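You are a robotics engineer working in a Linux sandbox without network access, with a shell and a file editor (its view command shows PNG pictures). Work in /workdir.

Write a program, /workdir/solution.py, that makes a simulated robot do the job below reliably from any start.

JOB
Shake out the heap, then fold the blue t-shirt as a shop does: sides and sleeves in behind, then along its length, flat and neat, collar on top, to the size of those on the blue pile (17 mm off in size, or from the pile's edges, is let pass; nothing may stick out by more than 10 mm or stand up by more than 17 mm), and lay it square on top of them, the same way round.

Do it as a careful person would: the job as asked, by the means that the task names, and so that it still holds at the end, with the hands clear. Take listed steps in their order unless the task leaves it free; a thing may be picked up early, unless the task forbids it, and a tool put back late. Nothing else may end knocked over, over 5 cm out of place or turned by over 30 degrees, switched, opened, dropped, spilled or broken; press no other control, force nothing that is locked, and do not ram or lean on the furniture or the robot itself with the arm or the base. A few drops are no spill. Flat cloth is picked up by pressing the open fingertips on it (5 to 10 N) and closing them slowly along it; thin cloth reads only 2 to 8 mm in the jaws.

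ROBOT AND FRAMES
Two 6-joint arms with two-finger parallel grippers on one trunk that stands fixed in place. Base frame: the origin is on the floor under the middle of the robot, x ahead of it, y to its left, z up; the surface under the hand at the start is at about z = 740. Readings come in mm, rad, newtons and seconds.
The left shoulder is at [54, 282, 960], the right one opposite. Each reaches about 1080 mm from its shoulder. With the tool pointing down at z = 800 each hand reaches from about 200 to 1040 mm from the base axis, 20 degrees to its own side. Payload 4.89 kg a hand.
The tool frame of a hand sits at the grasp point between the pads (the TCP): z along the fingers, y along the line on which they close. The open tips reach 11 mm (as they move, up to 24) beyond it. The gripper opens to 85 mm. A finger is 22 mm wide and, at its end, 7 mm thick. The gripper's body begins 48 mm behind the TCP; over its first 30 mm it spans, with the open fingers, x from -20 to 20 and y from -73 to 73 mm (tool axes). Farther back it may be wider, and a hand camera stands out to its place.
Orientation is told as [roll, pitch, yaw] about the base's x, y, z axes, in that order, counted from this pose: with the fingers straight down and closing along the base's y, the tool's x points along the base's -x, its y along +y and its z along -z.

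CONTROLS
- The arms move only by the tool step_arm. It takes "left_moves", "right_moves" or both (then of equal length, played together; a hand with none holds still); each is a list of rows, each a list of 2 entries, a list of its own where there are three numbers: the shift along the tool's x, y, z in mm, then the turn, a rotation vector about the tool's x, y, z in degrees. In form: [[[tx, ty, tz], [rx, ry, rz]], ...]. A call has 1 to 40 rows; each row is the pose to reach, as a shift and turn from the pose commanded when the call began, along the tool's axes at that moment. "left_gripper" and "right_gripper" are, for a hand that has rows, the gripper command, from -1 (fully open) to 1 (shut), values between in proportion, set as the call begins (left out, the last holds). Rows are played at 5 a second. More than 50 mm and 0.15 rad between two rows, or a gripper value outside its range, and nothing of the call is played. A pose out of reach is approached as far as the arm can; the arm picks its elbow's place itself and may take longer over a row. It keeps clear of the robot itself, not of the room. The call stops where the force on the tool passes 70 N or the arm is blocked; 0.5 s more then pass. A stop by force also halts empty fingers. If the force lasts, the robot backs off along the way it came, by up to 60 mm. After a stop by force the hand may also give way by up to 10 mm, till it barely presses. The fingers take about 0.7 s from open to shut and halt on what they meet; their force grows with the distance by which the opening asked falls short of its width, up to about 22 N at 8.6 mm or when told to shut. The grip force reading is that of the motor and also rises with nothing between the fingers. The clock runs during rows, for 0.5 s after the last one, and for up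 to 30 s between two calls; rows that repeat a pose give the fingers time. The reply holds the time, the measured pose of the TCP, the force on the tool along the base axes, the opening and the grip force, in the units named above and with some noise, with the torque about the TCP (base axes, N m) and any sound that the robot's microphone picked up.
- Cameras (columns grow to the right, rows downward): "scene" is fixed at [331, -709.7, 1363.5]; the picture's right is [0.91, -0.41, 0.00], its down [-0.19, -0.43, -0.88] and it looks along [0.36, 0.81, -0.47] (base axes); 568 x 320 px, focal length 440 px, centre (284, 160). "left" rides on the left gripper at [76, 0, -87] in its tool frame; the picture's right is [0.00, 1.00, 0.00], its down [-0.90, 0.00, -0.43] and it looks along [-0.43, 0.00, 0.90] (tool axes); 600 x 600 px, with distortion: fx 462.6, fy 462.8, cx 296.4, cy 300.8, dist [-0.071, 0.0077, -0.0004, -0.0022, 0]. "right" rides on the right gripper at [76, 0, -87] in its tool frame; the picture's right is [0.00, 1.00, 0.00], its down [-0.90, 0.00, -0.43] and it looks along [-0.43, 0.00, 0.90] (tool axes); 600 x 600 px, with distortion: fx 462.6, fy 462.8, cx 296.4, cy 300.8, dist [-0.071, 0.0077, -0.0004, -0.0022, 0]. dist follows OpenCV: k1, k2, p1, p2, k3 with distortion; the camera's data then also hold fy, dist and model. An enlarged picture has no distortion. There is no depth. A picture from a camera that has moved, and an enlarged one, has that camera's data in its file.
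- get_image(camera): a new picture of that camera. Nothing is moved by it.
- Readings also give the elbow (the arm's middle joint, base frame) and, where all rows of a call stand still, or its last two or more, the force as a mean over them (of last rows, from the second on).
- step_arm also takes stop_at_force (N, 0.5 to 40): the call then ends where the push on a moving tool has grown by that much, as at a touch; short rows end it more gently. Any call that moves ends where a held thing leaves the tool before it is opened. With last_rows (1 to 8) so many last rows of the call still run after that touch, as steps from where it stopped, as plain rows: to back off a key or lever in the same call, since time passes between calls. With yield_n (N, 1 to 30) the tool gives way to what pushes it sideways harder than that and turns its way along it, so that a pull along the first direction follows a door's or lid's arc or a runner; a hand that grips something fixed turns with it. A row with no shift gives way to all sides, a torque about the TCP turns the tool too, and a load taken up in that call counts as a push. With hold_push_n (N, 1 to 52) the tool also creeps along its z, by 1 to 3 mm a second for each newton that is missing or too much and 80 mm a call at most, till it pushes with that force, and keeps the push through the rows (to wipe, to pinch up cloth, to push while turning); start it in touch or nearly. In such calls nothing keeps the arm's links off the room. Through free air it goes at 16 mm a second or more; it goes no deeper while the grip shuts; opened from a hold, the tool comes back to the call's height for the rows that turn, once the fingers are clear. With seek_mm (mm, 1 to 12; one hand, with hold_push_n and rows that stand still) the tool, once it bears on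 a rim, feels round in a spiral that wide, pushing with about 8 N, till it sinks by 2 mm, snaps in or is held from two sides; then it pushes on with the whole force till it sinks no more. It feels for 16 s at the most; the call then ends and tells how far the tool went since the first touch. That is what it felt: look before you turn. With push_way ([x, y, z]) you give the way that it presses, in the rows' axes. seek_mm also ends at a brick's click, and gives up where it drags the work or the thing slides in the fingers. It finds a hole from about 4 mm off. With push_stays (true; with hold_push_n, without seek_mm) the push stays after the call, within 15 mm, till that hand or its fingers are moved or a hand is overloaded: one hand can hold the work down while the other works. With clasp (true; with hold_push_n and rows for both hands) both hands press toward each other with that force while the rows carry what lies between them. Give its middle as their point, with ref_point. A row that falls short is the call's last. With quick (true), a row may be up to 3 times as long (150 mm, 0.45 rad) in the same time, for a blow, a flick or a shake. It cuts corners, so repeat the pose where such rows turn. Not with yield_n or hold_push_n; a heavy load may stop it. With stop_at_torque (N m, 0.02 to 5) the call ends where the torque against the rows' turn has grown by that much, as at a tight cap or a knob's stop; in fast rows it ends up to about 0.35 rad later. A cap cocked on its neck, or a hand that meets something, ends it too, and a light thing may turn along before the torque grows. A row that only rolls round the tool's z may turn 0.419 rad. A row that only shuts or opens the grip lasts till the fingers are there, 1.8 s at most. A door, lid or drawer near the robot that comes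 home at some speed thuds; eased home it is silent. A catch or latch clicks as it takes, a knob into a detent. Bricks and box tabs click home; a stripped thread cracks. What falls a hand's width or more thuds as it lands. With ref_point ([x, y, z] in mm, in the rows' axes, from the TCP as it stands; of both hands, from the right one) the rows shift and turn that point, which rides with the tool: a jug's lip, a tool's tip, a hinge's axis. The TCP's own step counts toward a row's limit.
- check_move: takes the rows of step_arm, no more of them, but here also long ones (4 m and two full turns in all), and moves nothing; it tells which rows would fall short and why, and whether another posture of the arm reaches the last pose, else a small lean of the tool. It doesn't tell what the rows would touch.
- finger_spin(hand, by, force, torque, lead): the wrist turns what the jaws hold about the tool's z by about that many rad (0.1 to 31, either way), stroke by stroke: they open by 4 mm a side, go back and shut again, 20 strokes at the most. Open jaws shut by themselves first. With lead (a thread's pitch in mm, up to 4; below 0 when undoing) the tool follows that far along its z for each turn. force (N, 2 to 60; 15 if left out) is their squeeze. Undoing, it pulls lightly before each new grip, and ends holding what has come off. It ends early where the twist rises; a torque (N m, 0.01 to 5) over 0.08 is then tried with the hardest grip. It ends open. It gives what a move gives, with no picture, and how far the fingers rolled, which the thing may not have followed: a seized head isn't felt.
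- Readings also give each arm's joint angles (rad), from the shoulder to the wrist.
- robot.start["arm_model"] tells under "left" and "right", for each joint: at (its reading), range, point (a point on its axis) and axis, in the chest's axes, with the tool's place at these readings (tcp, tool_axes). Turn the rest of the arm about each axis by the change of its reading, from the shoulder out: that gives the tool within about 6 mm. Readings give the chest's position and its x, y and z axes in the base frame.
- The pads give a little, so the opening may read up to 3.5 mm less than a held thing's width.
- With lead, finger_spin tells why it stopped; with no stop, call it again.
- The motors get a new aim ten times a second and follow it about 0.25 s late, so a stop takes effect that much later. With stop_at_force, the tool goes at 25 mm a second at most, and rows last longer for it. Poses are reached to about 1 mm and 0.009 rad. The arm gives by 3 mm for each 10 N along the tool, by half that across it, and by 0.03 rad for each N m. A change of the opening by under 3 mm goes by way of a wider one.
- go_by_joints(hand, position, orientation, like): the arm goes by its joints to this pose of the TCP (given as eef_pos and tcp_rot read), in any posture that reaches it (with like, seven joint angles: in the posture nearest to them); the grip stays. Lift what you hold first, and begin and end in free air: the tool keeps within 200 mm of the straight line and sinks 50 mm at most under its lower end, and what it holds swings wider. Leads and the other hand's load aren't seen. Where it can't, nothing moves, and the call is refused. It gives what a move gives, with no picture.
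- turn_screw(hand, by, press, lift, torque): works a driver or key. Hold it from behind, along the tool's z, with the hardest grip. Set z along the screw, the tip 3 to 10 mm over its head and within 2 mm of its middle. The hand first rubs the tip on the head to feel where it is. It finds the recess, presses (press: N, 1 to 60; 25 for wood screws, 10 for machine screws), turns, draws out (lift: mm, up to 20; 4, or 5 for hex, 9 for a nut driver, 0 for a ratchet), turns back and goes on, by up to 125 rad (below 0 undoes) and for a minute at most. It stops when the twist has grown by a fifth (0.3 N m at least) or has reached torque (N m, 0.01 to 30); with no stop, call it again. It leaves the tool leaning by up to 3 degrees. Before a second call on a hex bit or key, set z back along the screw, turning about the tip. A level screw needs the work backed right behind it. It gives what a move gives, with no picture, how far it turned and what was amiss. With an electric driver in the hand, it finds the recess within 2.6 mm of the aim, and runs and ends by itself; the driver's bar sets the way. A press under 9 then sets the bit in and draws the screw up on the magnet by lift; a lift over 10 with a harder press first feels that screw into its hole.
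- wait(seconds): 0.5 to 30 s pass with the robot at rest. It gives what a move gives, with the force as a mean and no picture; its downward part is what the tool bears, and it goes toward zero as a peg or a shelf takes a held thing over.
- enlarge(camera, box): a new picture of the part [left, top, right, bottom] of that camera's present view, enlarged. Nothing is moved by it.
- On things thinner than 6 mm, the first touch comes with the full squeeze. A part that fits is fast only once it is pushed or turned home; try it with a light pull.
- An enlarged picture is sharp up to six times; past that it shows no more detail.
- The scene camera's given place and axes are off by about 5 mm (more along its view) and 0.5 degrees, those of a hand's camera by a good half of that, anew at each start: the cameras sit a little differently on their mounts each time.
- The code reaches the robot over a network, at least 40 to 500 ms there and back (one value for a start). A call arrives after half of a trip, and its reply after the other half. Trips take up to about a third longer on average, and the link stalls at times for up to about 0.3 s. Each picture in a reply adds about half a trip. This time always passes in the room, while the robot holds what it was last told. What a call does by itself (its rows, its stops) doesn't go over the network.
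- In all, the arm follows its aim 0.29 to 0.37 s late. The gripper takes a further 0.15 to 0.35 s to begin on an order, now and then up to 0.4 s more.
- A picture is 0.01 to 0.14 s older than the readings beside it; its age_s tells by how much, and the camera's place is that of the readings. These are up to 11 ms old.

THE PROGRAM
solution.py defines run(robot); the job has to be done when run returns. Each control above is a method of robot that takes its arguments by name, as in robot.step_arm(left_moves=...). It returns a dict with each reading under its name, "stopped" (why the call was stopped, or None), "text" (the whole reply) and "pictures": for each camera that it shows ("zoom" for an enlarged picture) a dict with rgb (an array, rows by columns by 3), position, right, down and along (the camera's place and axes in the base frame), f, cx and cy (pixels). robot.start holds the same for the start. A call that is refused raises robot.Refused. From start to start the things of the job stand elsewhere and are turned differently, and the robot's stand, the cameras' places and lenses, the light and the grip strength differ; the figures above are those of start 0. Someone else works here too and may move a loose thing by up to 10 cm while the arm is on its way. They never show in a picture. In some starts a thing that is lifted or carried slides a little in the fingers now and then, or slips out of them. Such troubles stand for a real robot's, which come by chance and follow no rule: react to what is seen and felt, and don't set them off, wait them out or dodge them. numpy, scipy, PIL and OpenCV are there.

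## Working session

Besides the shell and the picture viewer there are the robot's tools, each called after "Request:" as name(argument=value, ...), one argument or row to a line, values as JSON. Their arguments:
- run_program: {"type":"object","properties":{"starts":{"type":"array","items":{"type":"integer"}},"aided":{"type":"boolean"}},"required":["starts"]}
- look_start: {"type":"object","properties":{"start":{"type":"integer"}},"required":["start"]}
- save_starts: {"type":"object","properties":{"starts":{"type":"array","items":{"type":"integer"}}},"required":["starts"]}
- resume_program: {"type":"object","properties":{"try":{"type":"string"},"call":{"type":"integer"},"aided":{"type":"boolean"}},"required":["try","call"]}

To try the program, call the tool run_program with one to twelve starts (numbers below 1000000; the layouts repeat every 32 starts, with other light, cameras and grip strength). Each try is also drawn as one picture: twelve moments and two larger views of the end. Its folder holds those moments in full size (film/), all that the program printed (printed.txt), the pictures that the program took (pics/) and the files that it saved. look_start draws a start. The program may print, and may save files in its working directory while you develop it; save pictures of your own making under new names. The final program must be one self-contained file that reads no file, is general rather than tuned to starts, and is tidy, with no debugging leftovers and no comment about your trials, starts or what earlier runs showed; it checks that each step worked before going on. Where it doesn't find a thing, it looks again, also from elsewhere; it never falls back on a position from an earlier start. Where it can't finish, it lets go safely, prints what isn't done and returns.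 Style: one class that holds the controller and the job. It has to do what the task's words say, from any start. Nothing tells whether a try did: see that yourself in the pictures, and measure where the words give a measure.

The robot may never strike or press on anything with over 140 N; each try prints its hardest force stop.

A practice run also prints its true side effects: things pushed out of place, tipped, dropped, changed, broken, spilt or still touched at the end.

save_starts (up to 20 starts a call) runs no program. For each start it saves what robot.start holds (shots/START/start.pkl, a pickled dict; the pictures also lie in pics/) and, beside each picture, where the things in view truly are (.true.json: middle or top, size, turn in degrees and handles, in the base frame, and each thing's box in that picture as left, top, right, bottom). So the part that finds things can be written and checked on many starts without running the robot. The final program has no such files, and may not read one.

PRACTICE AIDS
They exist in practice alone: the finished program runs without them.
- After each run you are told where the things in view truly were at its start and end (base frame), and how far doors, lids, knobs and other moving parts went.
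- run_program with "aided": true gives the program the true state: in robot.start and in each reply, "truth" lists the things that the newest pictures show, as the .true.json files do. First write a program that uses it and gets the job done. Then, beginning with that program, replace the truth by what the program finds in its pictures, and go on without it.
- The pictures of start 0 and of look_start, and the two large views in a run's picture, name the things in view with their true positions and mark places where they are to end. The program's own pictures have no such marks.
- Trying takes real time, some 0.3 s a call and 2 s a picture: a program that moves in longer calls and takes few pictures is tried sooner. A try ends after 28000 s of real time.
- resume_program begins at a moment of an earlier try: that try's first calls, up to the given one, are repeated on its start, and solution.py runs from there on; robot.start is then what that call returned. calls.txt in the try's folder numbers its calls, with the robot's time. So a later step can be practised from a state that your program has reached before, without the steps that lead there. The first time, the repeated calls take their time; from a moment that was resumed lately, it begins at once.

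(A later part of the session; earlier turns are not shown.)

Request:
run_program(
  starts=[5,7,47,9,14,13,2,3,6,8,33,36],
  aided=true,
)

```text
start 5: the program ran to its end; ended at 337 s after 152 calls; force stops 0; side effects: none; picture: runs/023_start5/film.png
truly, at the start (base frame, mm): blue t-shirt middle [705.0, 296.0, 768.0], its own corners (two of the hem, then the upper outer ends) [[640.0, 302.0, 742.0], [685.0, 222.0, 742.0], [720.0, 201.0, 741.0], [646.0, 369.0, 741.0]], the middle of its top edge [807.0, 295.0, 742.0], 20% lying open; threaded spindle middle [394.0, 550.0, 796.0], turned 90.0 degrees; three-legged press stand middle [588.0, 675.0, 787.0], turned -90.0 degrees; press crank middle [484.0, 526.0, 765.0], turned -90.0 degrees; brass press cap middle [574.0, 525.0, 757.0], turned 90.0 degrees; wide-holed die middle [394.0, 629.0, 763.0], turned 90.0 degrees; steel piston middle [659.0, 530.0, 755.0], turned 90.0 degrees; red tea towel middle [809.0, 8.0, 760.0], its own corners [[735.0, -2.0, 741.0], [830.0, -105.0, 741.0], [864.0, 75.0, 767.0], [818.0, 154.0, 741.0]], 19% lying open; folded blue t-shirt middle [424.0, 197.0, 771.0], turned -73.0 degrees; wooden die board middle [394.0, 675.0, 758.0], turned -90.0 degrees; fine-holed die middle [394.0, 711.0, 763.0], turned 90.0 degrees; folded blue t-shirt middle [433.0, 208.0, 750.0], turned -75.0 degrees; brass thumb nut middle [474.0, 735.0, 747.0], turned 90.0 degrees; leaflet middle [833.0, 675.0, 873.0], turned -90.0 degrees; rice dough roll middle [509.0, 830.0, 771.0], turned 90.0 degrees; star die middle [394.0, 793.0, 763.0], turned 90.0 degrees
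truly, at the end (base frame, mm): blue t-shirt middle [475.0, -124.0, 744.0], its own corners (two of the hem, then the upper outer ends) [[607.0, 120.0, 744.0], [741.0, -170.0, 749.0], [481.0, -311.0, 755.0], [290.0, 45.0, 749.0]], the middle of its top edge [305.0, -208.0, 742.0], 95% lying open; press crank middle [484.0, 526.0, 765.0], turned -90.0 degrees; white sock middle [432.0, -581.0, 748.0], its own corners (two of the hem, then the upper outer ends) [[345.0, -679.0, 751.0], [481.0, -616.0, 749.0], [491.0, -457.0, 750.0], [440.0, -457.0, 751.0]], the middle of its top edge [417.0, -592.0, 748.0], 100% lying open; cream laundry tray middle [479.0, -572.0, 757.0], turned -90.0 degrees; white sock middle [557.0, -581.0, 748.0], its own corners (two of the hem, then the upper outer ends) [[470.0, -678.0, 751.0], [607.0, -615.0, 749.0], [616.0, -457.0, 749.0], [565.0, -457.0, 751.0]], the middle of its top edge [543.0, -592.0, 748.0], 100% lying open

start 7: the program ran to its end; ended at 361 s after 153 calls; force stops 0; side effects: none; picture: runs/023_start7/film.png
truly, at the start (base frame, mm): blue t-shirt middle [678.0, 44.0, 768.0], its own corners (two of the hem, then the upper outer ends) [[615.0, 62.0, 742.0], [644.0, -25.0, 742.0], [674.0, -52.0, 741.0], [634.0, 126.0, 741.0]], the middle of its top edge [778.0, 24.0, 742.0], 20% lying open; steel piston middle [609.0, 280.0, 755.0], turned 90.0 degrees; leaflet middle [783.0, 425.0, 873.0], turned -90.0 degrees; red tea towel middle [759.0, -242.0, 760.0], its own corners [[685.0, -252.0, 741.0], [780.0, -355.0, 741.0], [814.0, -175.0, 767.0], [768.0, -96.0, 741.0]], 19% lying open; brass press cap middle [524.0, 275.0, 757.0], turned 90.0 degrees; three-legged press stand middle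 [538.0, 425.0, 787.0], turned -90.0 degrees; press crank middle [434.0, 276.0, 765.0], turned -90.0 degrees; threaded spindle middle [344.0, 300.0, 796.0], turned 90.0 degrees; yellow napkin middle [752.0, -527.0, 760.0], its own corners [[736.0, -458.0, 741.0], [795.0, -555.0, 741.0], [793.0, -616.0, 741.0], [668.0, -503.0, 741.0]], 23% lying open; wide-holed die middle [344.0, 379.0, 763.0], turned 90.0 degrees; brass thumb nut middle [424.0, 485.0, 747.0], turned 90.0 degrees
truly, at the end (base frame, mm): blue t-shirt middle [414.0, -370.0, 748.0], its own corners (two of the hem, then the upper outer ends) [[623.0, -294.0, 761.0], [613.0, -333.0, 766.0], [308.0, -349.0, 759.0], [317.0, -426.0, 771.0]], the middle of its top edge [229.0, -421.0, 742.0], 46% lying open; three-legged press stand middle [538.0, 425.0, 787.0], turned -90.0 degrees; rice dough roll middle [459.0, 580.0, 771.0], turned 90.0 degrees; tiffin fork middle [406.0, 718.0, 811.0], turned -90.0 degrees; fine-holed die middle [344.0, 461.0, 763.0], turned 90.0 degrees; star die middle [344.0, 543.0, 763.0], turned 90.0 degrees; brass thumb nut middle [424.0, 485.0, 747.0], turned 90.0 degrees; threaded spindle middle [344.0, 300.0, 796.0], turned 90.0 degrees; wide-holed die middle [344.0, 379.0, 763.0], turned 90.0 degrees; small steel saucer middle [459.0, 580.0, 745.0], turned 90.0 degrees; wooden die board middle [344.0, 425.0, 758.0], turned -90.0 degrees

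start 47: the program ran to its end; ended at 330 s after 131 calls; force stops 0; side effects: none; picture: runs/023_start47/film.png
truly, at the start (base frame, mm): blue t-shirt middle [733.0, 114.0, 768.0], its own corners (two of the hem, then the upper outer ends) [[669.0, 129.0, 742.0], [701.0, 43.0, 742.0], [732.0, 17.0, 741.0], [686.0, 194.0, 741.0]], the middle of its top edge [833.0, 97.0, 742.0], 20% lying open; brass press cap middle [574.0, 325.0, 757.0], turned 90.0 degrees; steel piston middle [659.0, 330.0, 755.0], turned 90.0 degrees; three-legged press stand middle [588.0, 475.0, 787.0], turned -90.0 degrees; folded blue t-shirt middle [436.0, -43.0, 771.0], turned -89.0 degrees; press crank middle [484.0, 326.0, 765.0], turned -90.0 degrees; threaded spindle middle [394.0, 350.0, 796.0], turned 90.0 degrees; leaflet middle [833.0, 475.0, 873.0], turned -90.0 degrees; folded blue t-shirt middle [446.0, -39.0, 750.0], turned -92.0 degrees; red tea towel middle [809.0, -192.0, 760.0], its own corners [[735.0, -202.0, 741.0], [830.0, -305.0, 741.0], [864.0, -125.0, 767.0], [818.0, -46.0, 741.0]], 19% lying open; brass thumb nut middle [474.0, 535.0, 747.0], turned 90.0 degrees
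truly, at the end (base frame, mm): blue t-shirt middle [476.0, -330.0, 745.0], its own corners (two of the hem, then the upper outer ends) [[626.0, -115.0, 746.0], [675.0, -271.0, 756.0], [393.0, -364.0, 755.0], [295.0, -182.0, 744.0]], the middle of its top edge [310.0, -438.0, 742.0], 76% lying open; threaded spindle middle [394.0, 350.0, 796.0], turned 90.0 degrees

start 9: the program ran to its end; ended at 339 s after 151 calls; force stops 0; side effects: none; picture: runs/023_start9/film.png
truly, at the start (base frame, mm): blue t-shirt middle [711.0, 397.0, 768.0], its own corners (two of the hem, then the upper outer ends) [[652.0, 425.0, 742.0], [665.0, 334.0, 742.0], [690.0, 302.0, 741.0], [682.0, 485.0, 741.0]], the middle of its top edge [806.0, 360.0, 742.0], 20% lying open; threaded spindle middle [394.0, 650.0, 796.0], turned 90.0 degrees; press crank middle [484.0, 626.0, 765.0], turned -90.0 degrees; brass press cap middle [574.0, 625.0, 757.0], turned 90.0 degrees; steel piston middle [659.0, 630.0, 755.0], turned 90.0 degrees; three-legged press stand middle [588.0, 775.0, 787.0], turned -90.0 degrees; wide-holed die middle [394.0, 729.0, 763.0], turned 90.0 degrees; folded blue t-shirt middle [419.0, 328.0, 771.0], turned -80.0 degrees; folded blue t-shirt middle [430.0, 340.0, 750.0], turned -83.0 degrees; wooden die board middle [394.0, 775.0, 758.0], turned -90.0 degrees; red tea towel middle [809.0, 108.0, 760.0], its own corners [[735.0, 98.0, 741.0], [830.0, -5.0, 741.0], [864.0, 175.0, 767.0], [818.0, 254.0, 741.0]], 19% lying open; leaflet middle [833.0, 775.0, 873.0], turned -90.0 degrees; yellow napkin middle [802.0, -177.0, 760.0], its own corners [[786.0, -108.0, 741.0], [845.0, -205.0, 741.0], [843.0, -266.0, 741.0], [718.0,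 -153.0, 741.0]], 23% lying open
truly, at the end (base frame, mm): blue t-shirt middle [462.0, -16.0, 749.0], its own corners (two of the hem, then the upper outer ends) [[661.0, 115.0, 744.0], [682.0, -126.0, 743.0], [409.0, -172.0, 741.0], [386.0, 122.0, 741.0]], the middle of its top edge [253.0, -65.0, 748.0], 73% lying open; threaded spindle middle [394.0, 650.0, 796.0], turned 90.0 degrees; white sock middle [432.0, -481.0, 748.0], its own corners (two of the hem, then the upper outer ends) [[345.0, -579.0, 751.0], [481.0, -516.0, 749.0], [491.0, -357.0, 750.0], [440.0, -357.0, 751.0]], the middle of its top edge [417.0, -492.0, 748.0], 100% lying open; cream laundry tray middle [479.0, -472.0, 757.0], turned -90.0 degrees; press crank middle [484.0, 626.0, 765.0], turned -90.0 degrees; folded blue t-shirt middle [419.0, 328.0, 771.0], turned -80.0 degrees; white sock middle [557.0, -481.0, 748.0], its own corners (two of the hem, then the upper outer ends) [[470.0, -578.0, 751.0], [607.0, -515.0, 749.0], [616.0, -357.0, 749.0], [565.0, -357.0, 751.0]], the middle of its top edge [543.0, -492.0, 748.0], 100% lying open; folded blue t-shirt middle [430.0, 340.0, 750.0], turned -83.0 degrees

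start 14: the program ran to its end; ended at 304 s after 138 calls; force stops 0; side effects: none; picture: runs/023_start14/film.png
truly, at the start (base frame, mm): blue t-shirt middle [755.0, 112.0, 768.0], its own corners (two of the hem, then the upper outer ends) [[693.0, 132.0, 742.0], [718.0, 44.0, 742.0], [748.0, 16.0, 741.0], [714.0, 196.0, 741.0]], the middle of its top edge [854.0, 89.0, 742.0], 21% lying open; three-legged press stand middle [638.0, 475.0, 787.0], turned -90.0 degrees; brass press cap middle [624.0, 325.0, 757.0], turned 90.0 degrees; steel piston middle [709.0, 330.0, 755.0], turned 90.0 degrees; press crank middle [534.0, 326.0, 765.0], turned -90.0 degrees; leaflet middle [883.0, 475.0, 873.0], turned -90.0 degrees; brass thumb nut middle [524.0, 535.0, 747.0], turned 90.0 degrees; small steel saucer middle [559.0, 630.0, 745.0], turned 90.0 degrees; folded blue t-shirt middle [474.0, 84.0, 771.0], turned -104.0 degrees; folded blue t-shirt middle [484.0, 84.0, 750.0], turned -107.0 degrees
truly, at the end (base frame, mm): blue t-shirt middle [455.0, 91.0, 794.0], its own corners (two of the hem, then the upper outer ends) [[573.0, 108.0, 791.0], [550.0, 30.0, 796.0], [475.0, 122.0, 806.0], [476.0, 48.0, 791.0]], the middle of its top edge [560.0, 60.0, 794.0], 27% lying open

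start 13: the program ran to its end; ended at 437 s after 184 calls; force stops 0; side effects: none; picture: runs/023_start13/film.png
truly, at the start (base frame, mm): blue t-shirt middle [687.0, -16.0, 768.0], its own corners (two of the hem, then the upper outer ends) [[623.0, -2.0, 742.0], [656.0, -87.0, 742.0], [688.0, -113.0, 741.0], [638.0, 64.0, 741.0]], the middle of its top edge [788.0, -31.0, 742.0], 21% lying open; red tea towel middle [759.0, -291.0, 760.0], its own corners [[685.0, -302.0, 741.0], [780.0, -405.0, 741.0], [814.0, -225.0, 767.0], [768.0, -146.0, 741.0]], 19% lying open; three-legged press stand middle [538.0, 375.0, 787.0], turned -90.0 degrees; brass press cap middle [524.0, 225.0, 757.0], turned 90.0 degrees; steel piston middle [609.0, 230.0, 755.0], turned 90.0 degrees; press crank middle [434.0, 226.0, 765.0], turned -90.0 degrees; threaded spindle middle [344.0, 250.0, 796.0], turned 90.0 degrees; leaflet middle [783.0, 375.0, 873.0], turned -90.0 degrees; yellow napkin middle [753.0, -576.0, 760.0], its own corners [[736.0, -508.0, 741.0], [796.0, -605.0, 741.0], [794.0, -665.0, 741.0], [668.0, -553.0, 741.0]], 23% lying open; wide-holed die middle [344.0, 329.0, 763.0], turned 90.0 degrees; brass thumb nut middle [424.0, 435.0, 747.0], turned 90.0 degrees; wooden die board middle [344.0, 375.0, 758.0], turned -90.0 degrees; fine-holed die middle [344.0, 411.0, 763.0], turned 90.0 degrees; rice dough roll middle [459.0, 530.0, 771.0], turned 90.0 degrees; small steel saucer middle [459.0, 530.0, 745.0], turned 90.0 degrees; star die middle [344.0, 493.0, 763.0], turned 90.0 degrees
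truly, at the end (base frame, mm): blue t-shirt middle [365.0, -26.0, 794.0], its own corners (two of the hem, then the upper outer ends) [[471.0, 6.0, 791.0], [469.0, -62.0, 791.0], [409.0, 0.0, 799.0], [393.0, -67.0, 796.0]], the middle of its top edge [469.0, -25.0, 791.0], 26% lying open; tiffin fork middle [406.0, 668.0, 811.0], turned -90.0 degrees; star die middle [344.0, 493.0, 763.0], turned 90.0 degrees; fine-holed die middle [344.0, 411.0, 763.0], turned 90.0 degrees; wooden cutlery block middle [374.0, 670.0, 758.0], turned -90.0 degrees; wide-holed die middle [344.0, 329.0, 763.0], turned 90.0 degrees; wooden die board middle [344.0, 375.0, 758.0], turned -90.0 degrees; threaded spindle middle [344.0, 250.0, 796.0], turned 90.0 degrees

start 2: the program ran to its end; ended at 342 s after 149 calls; force stops 0; side effects: none; picture: runs/023_start2/film.png
truly, at the start (base frame, mm): blue t-shirt middle [785.0, -20.0, 768.0], its own corners (two of the hem, then the upper outer ends) [[724.0, 5.0, 742.0], [743.0, -85.0, 742.0], [771.0, -115.0, 741.0], [749.0, 67.0, 741.0]], the middle of its top edge [882.0, -50.0, 742.0], 20% lying open; three-legged press stand middle [638.0, 325.0, 787.0], turned -90.0 degrees; threaded spindle middle [444.0, 200.0, 796.0], turned 90.0 degrees; brass press cap middle [624.0, 175.0, 757.0], turned 90.0 degrees; press crank middle [534.0, 176.0, 765.0], turned -90.0 degrees; wide-holed die middle [444.0, 279.0, 763.0], turned 90.0 degrees; steel piston middle [709.0, 180.0, 755.0], turned 90.0 degrees; brass thumb nut middle [524.0, 385.0, 747.0], turned 90.0 degrees; fine-holed die middle [444.0, 361.0, 763.0], turned 90.0 degrees; red tea towel middle [859.0, -341.0, 760.0], its own corners [[785.0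, -351.0, 741.0], [880.0, -455.0, 741.0], [914.0, -275.0, 767.0], [868.0, -196.0, 741.0]], 19% lying open; wooden die board middle [444.0, 325.0, 758.0], turned -90.0 degrees; folded blue t-shirt middle [462.0, -110.0, 771.0], turned -100.0 degrees; leaflet middle [883.0, 325.0, 873.0], turned -90.0 degrees; rice dough roll middle [559.0, 480.0, 771.0], turned 90.0 degrees; folded blue t-shirt middle [472.0, -113.0, 750.0], turned -103.0 degrees; star die middle [444.0, 443.0, 763.0], turned 90.0 degrees
truly, at the end (base frame, mm): blue t-shirt middle [521.0, -387.0, 763.0], its own corners (two of the hem, then the upper outer ends) [[613.0, -363.0, 742.0], [574.0, -257.0, 748.0], [492.0, -475.0, 771.0], [413.0, -470.0, 741.0]], the middle of its top edge [596.0, -473.0, 742.0], 28% lying open; tiffin fork middle [506.0, 618.0, 811.0], turned -90.0 degrees; star die middle [444.0, 443.0, 763.0], turned 90.0 degrees; rice dough roll middle [559.0, 480.0, 771.0], turned 90.0 degrees; fine-holed die middle [444.0, 361.0, 763.0], turned 90.0 degrees; wooden cutlery block middle [474.0, 620.0, 758.0], turned -90.0 degrees; brass thumb nut middle [524.0, 385.0, 747.0], turned 90.0 degrees; small steel saucer middle [559.0, 480.0, 745.0], turned 90.0 degrees

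start 3: the program ran to its end; ended at 310 s after 123 calls; force stops 0; side effects: none; picture: runs/023_start3/film.png
truly, at the start (base frame, mm): blue t-shirt middle [713.0, 9.0, 768.0], its own corners (two of the hem, then the upper outer ends) [[653.0, 36.0, 742.0], [668.0, -55.0, 742.0], [694.0, -86.0, 741.0], [682.0, 97.0, 741.0]], the middle of its top edge [808.0, -27.0, 742.0], 20% lying open; red tea towel middle [809.0, -292.0, 760.0], its own corners [[735.0, -302.0, 741.0], [830.0, -405.0, 741.0], [864.0, -225.0, 767.0], [818.0, -146.0, 741.0]], 19% lying open; leaflet middle [833.0, 375.0, 873.0], turned -90.0 degrees; three-legged press stand middle [588.0, 375.0, 787.0], turned -90.0 degrees; steel piston middle [659.0, 230.0, 755.0], turned 90.0 degrees; brass press cap middle [574.0, 225.0, 757.0], turned 90.0 degrees; folded blue t-shirt middle [413.0, -64.0, 771.0], turned -92.0 degrees; small steel saucer middle [509.0, 530.0, 745.0], turned 90.0 degrees; folded blue t-shirt middle [423.0, -63.0, 750.0], turned -95.0 degrees; yellow napkin middle [802.0, -577.0, 760.0], its own corners [[786.0, -508.0, 741.0], [845.0, -605.0, 741.0], [843.0, -666.0, 741.0], [718.0, -553.0, 741.0]], 23% lying open
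truly, at the end (base frame, mm): blue t-shirt middle [395.0, -63.0, 795.0], its own corners (two of the hem, then the upper outer ends) [[506.0, -48.0, 786.0], [494.0, -106.0, 789.0], [418.0, -14.0, 794.0], [400.0, -110.0, 791.0]], the middle of its top edge [514.0, -54.0, 794.0], 25% lying open

start 6: the program ran to its end; ended at 360 s after 165 calls; force stops 0; side effects: none; picture: runs/023_start6/film.png
truly, at the start (base frame, mm): blue t-shirt middle [707.0, 97.0, 768.0], its own corners (two of the hem, then the upper outer ends) [[644.0, 115.0, 742.0], [673.0, 28.0, 742.0], [704.0, 1.0, 741.0], [663.0, 179.0, 741.0]], the middle of its top edge [807.0, 77.0, 742.0], 20% lying open; red tea towel middle [759.0, -192.0, 760.0], its own corners [[685.0, -202.0, 741.0], [780.0, -305.0, 741.0], [814.0, -125.0, 767.0], [768.0, -46.0, 741.0]], 19% lying open; brass press cap middle [524.0, 325.0, 757.0], turned 90.0 degrees; threaded spindle middle [344.0, 350.0, 796.0], turned 90.0 degrees; press crank middle [434.0, 326.0, 765.0], turned -90.0 degrees; three-legged press stand middle [538.0, 475.0, 787.0], turned -90.0 degrees; steel piston middle [609.0, 330.0, 755.0], turned 90.0 degrees; wide-holed die middle [344.0, 429.0, 763.0], turned 90.0 degrees; yellow napkin middle [752.0, -477.0, 760.0], its own corners [[736.0, -408.0, 741.0], [795.0, -505.0, 741.0], [793.0, -566.0, 741.0], [668.0, -453.0, 741.0]], 23% lying open; leaflet middle [783.0, 475.0, 873.0], turned -90.0 degrees; folded blue t-shirt middle [363.0, 32.0, 771.0], turned -89.0 degrees; wooden die board middle [344.0, 475.0, 758.0], turned -90.0 degrees; brass thumb nut middle [424.0, 535.0, 747.0], turned 90.0 degrees; fine-holed die middle [344.0, 511.0, 763.0],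 turned 90.0 degrees; folded blue t-shirt middle [373.0, 36.0, 750.0], turned -92.0 degrees
truly, at the end (base frame, mm): blue t-shirt middle [554.0, -329.0, 754.0], its own corners (two of the hem, then the upper outer ends) [[573.0, -79.0, 742.0], [408.0, -192.0, 742.0], [579.0, -399.0, 780.0], [541.0, -401.0, 741.0]], the middle of its top edge [560.0, -517.0, 752.0], 39% lying open; three-legged press stand middle [538.0, 475.0, 787.0], turned -90.0 degrees; threaded spindle middle [344.0, 350.0, 796.0], turned 90.0 degrees; fine-holed die middle [344.0, 511.0, 763.0], turned 90.0 degrees; rice dough roll middle [459.0, 630.0, 771.0], turned 90.0 degrees; wide-holed die middle [344.0, 429.0, 763.0], turned 90.0 degrees; brass thumb nut middle [424.0, 535.0, 747.0], turned 90.0 degrees; star die middle [344.0, 593.0, 763.0], turned 90.0 degrees; wooden die board middle [344.0, 475.0, 758.0], turned -90.0 degrees; tiffin fork middle [406.0, 768.0, 811.0], turned -90.0 degrees; small steel saucer middle [459.0, 630.0, 745.0], turned 90.0 degrees; press crank middle [434.0, 326.0, 765.0], turned -90.0 degrees

start 8: the program ran to its end; ended at 364 s after 148 calls; force stops 0; side effects: none; picture: runs/023_start8/film.png
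truly, at the start (base frame, mm): blue t-shirt middle [740.0, 27.0, 768.0], its own corners (two of the hem, then the upper outer ends) [[677.0, 45.0, 742.0], [706.0, -42.0, 742.0], [736.0, -69.0, 741.0], [696.0, 109.0, 741.0]], the middle of its top edge [840.0, 7.0, 742.0], 20% lying open; threaded spindle middle [444.0, 250.0, 796.0], turned 90.0 degrees; press crank middle [534.0, 226.0, 765.0], turned -90.0 degrees; brass press cap middle [624.0, 225.0, 757.0], turned 90.0 degrees; three-legged press stand middle [638.0, 375.0, 787.0], turned -90.0 degrees; wide-holed die middle [444.0, 329.0, 763.0], turned 90.0 degrees; steel piston middle [709.0, 230.0, 755.0], turned 90.0 degrees; wooden die board middle [444.0, 375.0, 758.0], turned -90.0 degrees; fine-holed die middle [444.0, 411.0, 763.0], turned 90.0 degrees; brass thumb nut middle [524.0, 435.0, 747.0], turned 90.0 degrees; folded blue t-shirt middle [467.0, -58.0, 771.0], turned -97.0 degrees; star die middle [444.0, 493.0, 763.0], turned 90.0 degrees; rice dough roll middle [559.0, 530.0, 771.0], turned 90.0 degrees; folded blue t-shirt middle [477.0, -62.0, 750.0], turned -100.0 degrees; leaflet middle [883.0, 375.0, 873.0], turned -90.0 degrees; small steel saucer middle [559.0, 530.0, 745.0], turned 90.0 degrees
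truly, at the end (base frame, mm): blue t-shirt middle [491.0, -424.0, 751.0], its own corners (two of the hem, then the upper outer ends) [[660.0, -333.0, 742.0], [714.0, -422.0, 748.0], [488.0, -578.0, 753.0], [440.0, -313.0, 741.0]], the middle of its top edge [334.0, -465.0, 742.0], 58% lying open; tiffin fork middle [506.0, 668.0, 811.0], turned -90.0 degrees; star die middle [444.0, 493.0, 763.0], turned 90.0 degrees; fine-holed die middle [444.0, 411.0, 763.0], turned 90.0 degrees; rice dough roll middle [559.0, 530.0, 771.0], turned 90.0 degrees; brass thumb nut middle [524.0, 435.0, 747.0], turned 90.0 degrees; wide-holed die middle [444.0, 329.0, 763.0], turned 90.0 degrees; wooden die board middle [444.0, 375.0, 758.0], turned -90.0 degrees; small steel saucer middle [559.0, 530.0, 745.0], turned 90.0 degrees; wooden cutlery block middle [474.0, 670.0, 758.0], turned -90.0 degrees; threaded spindle middle [444.0, 250.0, 796.0], turned 90.0 degrees; three-legged press stand middle [638.0, 375.0, 787.0], turned -90.0 degrees

start 33: the program ran to its end; ended at 321 s after 128 calls; force stops 0; side effects: none; picture: runs/023_start33/film.png
truly, at the start (base frame, mm): blue t-shirt middle [741.0, 10.0, 768.0], its own corners (two of the hem, then the upper outer ends) [[677.0, 25.0, 742.0], [710.0, -61.0, 742.0], [741.0, -87.0, 741.0], [693.0, 90.0, 741.0]], the middle of its top edge [841.0, -6.0, 742.0], 20% lying open; folded blue t-shirt middle [411.0, -70.0, 771.0], turned -94.0 degrees; folded blue t-shirt middle [421.0, -71.0, 750.0], turned -97.0 degrees; steel piston middle [659.0, 230.0, 755.0], turned 90.0 degrees; brass press cap middle [574.0, 225.0, 757.0], turned 90.0 degrees; three-legged press stand middle [588.0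, 375.0, 787.0], turned -90.0 degrees; press crank middle [484.0, 226.0, 765.0], turned -90.0 degrees; leaflet middle [833.0, 375.0, 873.0], turned -90.0 degrees; threaded spindle middle [394.0, 250.0, 796.0], turned 90.0 degrees; red tea towel middle [809.0, -292.0, 760.0], its own corners [[735.0, -302.0, 741.0], [830.0, -405.0, 741.0], [864.0, -225.0, 767.0], [818.0, -146.0, 741.0]], 19% lying open; wide-holed die middle [394.0, 329.0, 763.0], turned 90.0 degrees; brass thumb nut middle [474.0, 435.0, 747.0], turned 90.0 degrees; wooden die board middle [394.0, 375.0, 758.0], turned -90.0 degrees; fine-holed die middle [394.0, 411.0, 763.0], turned 90.0 degrees
truly, at the end (base frame, mm): blue t-shirt middle [391.0, -66.0, 795.0], its own corners (two of the hem, then the upper outer ends) [[505.0, -37.0, 793.0], [477.0, -85.0, 800.0], [406.0, -22.0, 797.0], [417.0, -122.0, 790.0]], the middle of its top edge [496.0, -67.0, 792.0], 24% lying open; tiffin fork middle [456.0, 668.0, 811.0], turned -90.0 degrees; rice dough roll middle [509.0, 530.0, 771.0], turned 90.0 degrees; star die middle [394.0, 493.0, 763.0], turned 90.0 degrees; fine-holed die middle [394.0, 411.0, 763.0], turned 90.0 degrees; brass thumb nut middle [474.0, 435.0, 747.0], turned 90.0 degrees; three-legged press stand middle [588.0, 375.0, 787.0], turned -90.0 degrees; small steel saucer middle [509.0, 530.0, 745.0], turned 90.0 degrees; wide-holed die middle [394.0, 329.0, 763.0], turned 90.0 degrees; wooden die board middle [394.0, 375.0, 758.0], turned -90.0 degrees; wooden cutlery block middle [424.0, 670.0, 758.0], turned -90.0 degrees; threaded spindle middle [394.0, 250.0, 796.0], turned 90.0 degrees

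start 36: the program ran to its end; ended at 334 s after 150 calls; force stops 0; side effects: none; picture: runs/023_start36/film.png
truly, at the start (base frame, mm): blue t-shirt middle [748.0, -40.0, 768.0], its own corners (two of the hem, then the upper outer ends) [[683.0, -40.0, 742.0], [735.0, -116.0, 742.0], [772.0, -133.0, 741.0], [683.0, 27.0, 741.0]], the middle of its top edge [850.0, -31.0, 742.0], 21% lying open; threaded spindle middle [394.0, 200.0, 796.0], turned 90.0 degrees; brass press cap middle [574.0, 175.0, 757.0], turned 90.0 degrees; press crank middle [484.0, 176.0, 765.0], turned -90.0 degrees; three-legged press stand middle [588.0, 325.0, 787.0], turned -90.0 degrees; steel piston middle [659.0, 180.0, 755.0], turned 90.0 degrees; wide-holed die middle [394.0, 279.0, 763.0], turned 90.0 degrees; wooden die board middle [394.0, 325.0, 758.0], turned -90.0 degrees; folded blue t-shirt middle [407.0, -61.0, 771.0], turned -92.0 degrees; fine-holed die middle [394.0, 361.0, 763.0], turned 90.0 degrees; brass thumb nut middle [474.0, 385.0, 747.0], turned 90.0 degrees; red tea towel middle [809.0, -341.0, 760.0], its own corners [[735.0, -352.0, 741.0], [830.0, -455.0, 741.0], [864.0, -275.0, 767.0], [818.0, -196.0, 741.0]], 19% lying open; folded blue t-shirt middle [417.0, -61.0, 750.0], turned -95.0 degrees; leaflet middle [833.0, 325.0, 873.0], turned -90.0 degrees
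truly, at the end (base frame, mm): blue t-shirt middle [462.0, -399.0, 754.0], its own corners (two of the hem, then the upper outer ends) [[479.0, -636.0, 787.0], [455.0, -369.0, 770.0], [379.0, -282.0, 741.0], [432.0, -369.0, 741.0]], the middle of its top edge [511.0, -324.0, 742.0], 33% lying open
```

```bash
cd /workdir; for s in 5 7 47 9 14 13 2 3 6 8 33 36; do echo "== $s $(grep VARIANT runs/023_start$s/log.txt)"; grep -E "step |RESULT (box|true|misfit)|SHORT|Error|put down|first side|widths|packet" runs/023_start$s/log.txt | sed -E 's/ l:\[.*//' | cut -c1-200 | tr '\n' ';' | sed -E 's/  +/ /g; s/ r[0-9]+ c/ c/g'; echo; done
```

```text
== 5 VARIANT brush 22
 SHORT c 16 stopped in row 4 (left hand): the force on the tool changed by as much as was asked; the commanded pose now lies on the row's line, as far along as the tool got ; SHORT c 19 stopped in row 1 (left hand): the force on the tool changed by as much as was asked; the commanded pose now lies on the row's line, as far along as the tool got ;[57s c24] step tips; SHORT c 34 stopped in row 1 (left hand): the force on the tool changed by as much as was asked; the commanded pose now lies on the row's line, as far along as the tool got ;[89s c39] step hem; SHORT c 50 stopped in row 1 (left hand): the force on the tool changed by as much as was asked; the commanded pose now lies on the row's line, as far along as the tool got ;[124s c55] step shoulders;[164s c74] step tips;[210s c95] step tips;[241s c110] step hem;[273s c125] step hem;[306s c140] step shoulders;[306s c140] put down;
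== 7 VARIANT brush 0
 SHORT c 16 stopped in row 4 (right hand): the force on the tool changed by as much as was asked; the commanded pose now lies on the row's line, as far along as the tool got ; SHORT c 19 stopped in row 1 (right hand): the force on the tool changed by as much as was asked; the commanded pose now lies on the row's line, as far along as the tool got ;[64s c25] step tips;[106s c42] step hem;[141s c58] step shoulders; SHORT c 70 stopped in row 1 (right hand): the force on the tool changed by as much as was asked; the commanded pose now lies on the row's line, as far along as the tool got ;[187s c75] step shoulders; SHORT c 85 stopped in row 1 (left hand): the force on the tool changed by as much as was asked; the commanded pose now lies on the row's line, as far along as the tool got ;[229s c91] step hem;[262s c107] step shoulders; first side [86.2 92.93] 5.77; widths [153.57 160.86] 6.14;[338s c144] step again;
== 47 VARIANT brush 0
 SHORT c 15 stopped in row 4 (right hand): the force on the tool changed by as much as was asked; the commanded pose now lies on the row's line, as far along as the tool got ; SHORT c 18 stopped in row 1 (right hand): the force on the tool changed by as much as was asked; the commanded pose now lies on the row's line, as far along as the tool got ;[61s c23] step tips; SHORT c 34 stopped in row 1 (left hand): the force on the tool changed by as much as was asked; the commanded pose now lies on the row's line, as far along as the tool got ;[99s c39] step hem;[134s c52] step shoulders; SHORT c 62 stopped in row 1 (right hand): the force on the tool changed by as much as was asked; the commanded pose now lies on the row's line, as far along as the tool got ;[171s c67] step hem;[214s c83] step shoulders; SHORT c 93 stopped in row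 1 (right hand): the force on the tool changed by as much as was asked; the commanded pose now lies on the row's line, as far along as the tool got ;[252s c98] step shoulders; first side [ 91.1 110.69] 9.31;[304s c122] step again;
== 9 VARIANT brush 22
 SHORT c 16 stopped in row 4 (left hand): the force on the tool changed by as much as was asked; the commanded pose now lies on the row's line, as far along as the tool got ; SHORT c 19 stopped in row 1 (left hand): the force on the tool changed by as much as was asked; the commanded pose now lies on the row's line, as far along as the tool got ;[57s c24] step tips;[89s c40] step hem;[122s c55] step shoulders; SHORT c 67 stopped in row 1 (right hand): the force on the tool changed by as much as was asked; the commanded pose now lies on the row's line, as far along as the tool got ;[162s c72] step shoulders; SHORT c 85 stopped in row 1 (right hand): the force on the tool changed by as much as was asked; the commanded pose now lies on the row's line, as far along as the tool got ;[203s c90] step shoulders;[239s c107] step hem;[283s c127] step tips;[316s c142] step hem;
== 14 VARIANT brush 0
 SHORT c 15 stopped in row 4 (right hand): the force on the tool changed by as much as was asked; the commanded pose now lies on the row's line, as far along as the tool got ; SHORT c 18 stopped in row 1 (right hand): the force on the tool changed by as much as was asked; the commanded pose now lies on the row's line, as far along as the tool got ;[55s c23] step tips;[88s c39] step hem;[120s c54] step hem;[152s c69] step shoulders; first side [86.45 92.12] 4.43; widths [168.67 189.62] 6.75; packet 214.08 214.08 223.6 width 189.84 2.73 0.9; RESULT true top 36.0 corners [[-108, -90], [90, -92], [85, 105], [-109, 87]] own [[90, 47], [87, -34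], [-8, 37], [11, -34]] neck [89, -2] pile est [-1, 3] 0.6; RESULT misfit [-6.73 -0.79] -0.24 8.09;
== 13 VARIANT brush 22
 SHORT c 16 stopped in row 4 (right hand): the force on the tool changed by as much as was asked; the commanded pose now lies on the row's line, as far along as the tool got ; SHORT c 19 stopped in row 1 (right hand): the force on the tool changed by as much as was asked; the commanded pose now lies on the row's line, as far along as the tool got ;[56s c24] step tips;[98s c40] step hem;[148s c61] step shoulders; SHORT c 73 stopped in row 1 (left hand): the force on the tool changed by as much as was asked; the commanded pose now lies on the row's line, as far along as the tool got ;[192s c78] step shoulders;[237s c96] step hem;[274s c111] step shoulders; SHORT c 114 None ['left hand out of reach, approached as far as the arm can: row 24 (row 24: the arm would meet the other arm; short by 9.0 mm and 0.035 rad)'];[286s c114] step shoulders; first side [94.52 83.07] 9.16; widths [166.51 176.7 ] 9.53; SHORT c 156 None ['left hand out of reach, approached as far as the arm can: row 6 (row 6: the arm would meet the other arm; short by 6.0 mm and 0.0 rad)']; packet 208.12 208.12 230.21 width 186.32 1.87 0.83; RESULT true top 37.0 corners [[-113, 83], [-100, -85], [92, -71], [85, 99]] own [[92, 42], [91, -26], [30, 35], [16, -33]] neck [91, 11] pile est [0, 3] 1.2; RESULT misfit [-3.68 5.6 ] 2.54 13.7;
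== 2 VARIANT brush 22
 SHORT c 14 stopped in row 4 (right hand): the force on the tool changed by as much as was asked; the commanded pose now lies on the row's line, as far along as the tool got ; SHORT c 17 stopped in row 1 (right hand): the force on the tool changed by as much as was asked; the commanded pose now lies on the row's line, as far along as the tool got ;[48s c22] step tips;[81s c38] step hem;[114s c53] step shoulders; SHORT c 63 stopped in row 1 (right hand): the force on the tool changed by as much as was asked; the commanded pose now lies on the row's line, as far along as the tool got ;[149s c68] step shoulders; first side [93.2 96.92] 6.0; widths [160.01 177.97] 6.62; packet 209.61 209.61 234.2 width 178.2 1.16 0.9;[245s c114] step again; SHORT c 117 None ['left hand out of reach, approached as far as the arm can: row 20 (row 20: the arm would meet the other arm; short by 5.0 mm and 0.0 rad)'];[254s c117] step tips; SHORT c 120 None ['left hand out of reach, approached as far as the arm can: row 21 (row 21: the arm would meet the other arm; short by 12.0 mm and 0.035 rad)'];[264s c120] step tips; SHORT c 123 None ['left hand out of reach, approached as far as the arm can: row 21 (row 21: the arm would meet the other arm; short by 4.0 mm and 0.0 rad)'];[275s c123] step tips; SHORT c 133 None [];[305s c133] put down; SHORT c 135 None [];[318s c140] step one tip;
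== 3 VARIANT brush 0
 SHORT c 16 stopped in row 4 (right hand): the force on the tool changed by as much as was asked; the commanded pose now lies on the row's line, as far along as the tool got ; SHORT c 19 stopped in row 1 (left hand): the force on the tool changed by as much as was asked; the commanded pose now lies on the row's line, as far along as the tool got ;[61s c24] step tips;[100s c39] step hem;[138s c54] step shoulders; first side [87.66 95.65] 2.5; widths [160.83 176.16] 4.35; packet 204.92 204.92 225.16 width 184.25 4.64 0.88; RESULT true top 40.0 corners [[-108, 80], [-104, -80], [83, -84], [79, 84]] own [[92, 19], [82, -39], [3, 50], [-11, -46]] neck [101, 14] pile est [-1, -1] 1.2; RESULT misfit [-2.89 0. ] 2.53 3.68;
== 6 VARIANT brush 0
 SHORT c 15 stopped in row 4 (right hand): the force on the tool changed by as much as was asked; the commanded pose now lies on the row's line, as far along as the tool got ; SHORT c 18 stopped in row 1 (right hand): the force on the tool changed by as much as was asked; the commanded pose now lies on the row's line, as far along as the tool got ;[54s c23] step tips;[87s c39] step hem;[126s c56] step shoulders;[157s c71] step shoulders; SHORT c 81 stopped in row 1 (left hand): the force on the tool changed by as much as was asked; the commanded pose now lies on the row's line, as far along as the tool got ;[190s c86] step hem;[222s c102] step shoulders; first side [80.99 87.63] 4.2; widths [167.97 165.03] 6.36;[292s c137] step again; SHORT c 147 stopped in row 2 (right hand): the force on the tool changed by as much as was asked; the commanded pose now lies on the row's line, as far along as the tool got ; SHORT c 150 stopped in row 1 (right hand): the force on the tool changed by as much as was asked; the commanded pose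 now lies on the row's line, as far along as the tool got ;[336s c156] step tips;
== 8 VARIANT brush 0
 SHORT c 16 stopped in row 4 (right hand): the force on the tool changed by as much as was asked; the commanded pose now lies on the row's line, as far along as the tool got ; SHORT c 19 stopped in row 1 (left hand): the force on the tool changed by as much as was asked; the commanded pose now lies on the row's line, as far along as the tool got ;[59s c24] step tips; SHORT c 35 stopped in row 1 (left hand): the force on the tool changed by as much as was asked; the commanded pose now lies on the row's line, as far along as the tool got ;[95s c40] step hem; SHORT c 53 stopped in row 1 (right hand): the force on the tool changed by as much as was asked; the commanded pose now lies on the row's line, as far along as the tool got ;[139s c58] step shoulders; SHORT c 71 stopped in row 1 (left hand): the force on the tool changed by as much as was asked; the commanded pose now lies on the row's line, as far along as the tool got ;[184s c76] step shoulders;[225s c92] step shoulders; SHORT c 102 stopped in row 1 (left hand): the force on the tool changed by as much as was asked; the commanded pose now lies on the row's line, as far along as the tool got ;[260s c107] step hem; SHORT c 118 stopped in row 1 (right hand): the force on the tool changed by as much as was asked; the commanded pose now lies on the row's line, as far along as the tool got ;[299s c123] step shoulders; SHORT c 134 stopped in row 1 (right hand): the force on the tool changed by as much as was asked; the commanded pose now lies on the row's line, as far along as the tool got ;[338s c139] step shoulders;
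== 33 VARIANT brush 0
 SHORT c 16 stopped in row 4 (right hand): the force on the tool changed by as much as was asked; the commanded pose now lies on the row's line, as far along as the tool got ; SHORT c 19 stopped in row 1 (right hand): the force on the tool changed by as much as was asked; the commanded pose now lies on the row's line, as far along as the tool got ;[63s c24] step tips; SHORT c 34 stopped in row 1 (right hand): the force on the tool changed by as much as was asked; the commanded pose now lies on the row's line, as far along as the tool got ;[102s c39] step hem;[143s c55] step shoulders; first side [77.51 90.49] 6.66; widths [161.24 172.3 ] 6.21; packet 207.64 207.64 219.34 width 178.15 2.61 0.91; RESULT true top 35.0 corners [[-111, 75], [-111, -81], [89, -69], [86, 84]] own [[91, 39], [67, -10], [-8, 48], [10, -51]] neck [85, 9] pile est [0, 1] 0.7; RESULT misfit [-4.04 0. ] 2.7 6.9;
== 36 VARIANT brush 0
 SHORT c 15 stopped in row 4 (left hand): the force on the tool changed by as much as was asked; the commanded pose now lies on the row's line, as far along as the tool got ; SHORT c 18 stopped in row 1 (right hand): the force on the tool changed by as much as was asked; the commanded pose now lies on the row's line, as far along as the tool got ;[54s c23] step tips;[86s c38] step hem;[114s c51] step shoulders;[151s c67] step shoulders;[197s c87] step tips; SHORT c 99 stopped in row 2 (right hand): the force on the tool changed by as much as was asked; the commanded pose now lies on the row's line, as far along as the tool got ; SHORT c 102 stopped in row 1 (right hand): the force on the tool changed by as much as was asked; the commanded pose now lies on the row's line, as far along as the tool got ;[242s c107] step tips; SHORT c 118 stopped in row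 2 (right hand): the force on the tool changed by as much as was asked; the commanded pose now lies on the row's line, as far along as the tool got ; SHORT c 121 stopped in row 1 (right hand): the force on the tool changed by as much as was asked; the commanded pose now lies on the row's line, as far along as the tool got ;[280s c126] step tips;[297s c134] put down;[312s c141] step one tip;
```

```bash
cd /workdir; cat dev/strip.py; python3 dev/strip.py view/m.png 170 0 14 023 5 7 47 9 2 6 8 36
```

```text
import sys,cv2,glob,numpy as np
# strip.py out size first last run starts...   (rows of top views, cropped; negative = from the end)
out,size,a,b,run=sys.argv[1],int(sys.argv[2]),int(sys.argv[3]),int(sys.argv[4]),sys.argv[5]
rows=[]
for s in sys.argv[6:]:
    fs=sorted(glob.glob(f'runs/{run}_start{s}/top*.png'))[a:b or None]; row=[]
    for f in fs:
        im=cv2.imread(f); g=im.astype(int); m=np.uint8((g[...,0]>1.15*g[...,2]+3))
        n,l,st,_=cv2.connectedComponentsWithStats(m); k=1+st[1:,4].argmax()
        h=int(min(300,max(150,max(st[k,2:4])/2+22)))
        im=cv2.resize(im[300-h:300+h,300-h:300+h],(size,size),interpolation=cv2.INTER_AREA if 2*h>size else cv2.INTER_CUBIC)
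        im=np.uint8(np.clip(im*(150/max(60,np.median(g[...,0][l==k]))),0,255))
        cv2.putText(im,f'{s}:{f[-6:-4]}',(3,14),0,0.5,(0,255,255),1); row.append(im)
    rows.append(row)
if max(map(len,rows))==1: rows=[[r[0] for r in rows[i:i+4]] for i in range(0,len(rows),4)]
n=max(map(len,rows))
cv2.imwrite(out,np.vstack([np.hstack(r+[np.zeros((size,size,3),'u1')]*(n-len(r))) for r in rows]))
```

```bash
cd /workdir; python3 dev/strip.py view/m.png 200 0 10 023 5 7 47 9 2 6; python3 dev/strip.py view/n.png 200 0 10 023 8 36 13 14 3 33
```

```text
(no output)
```

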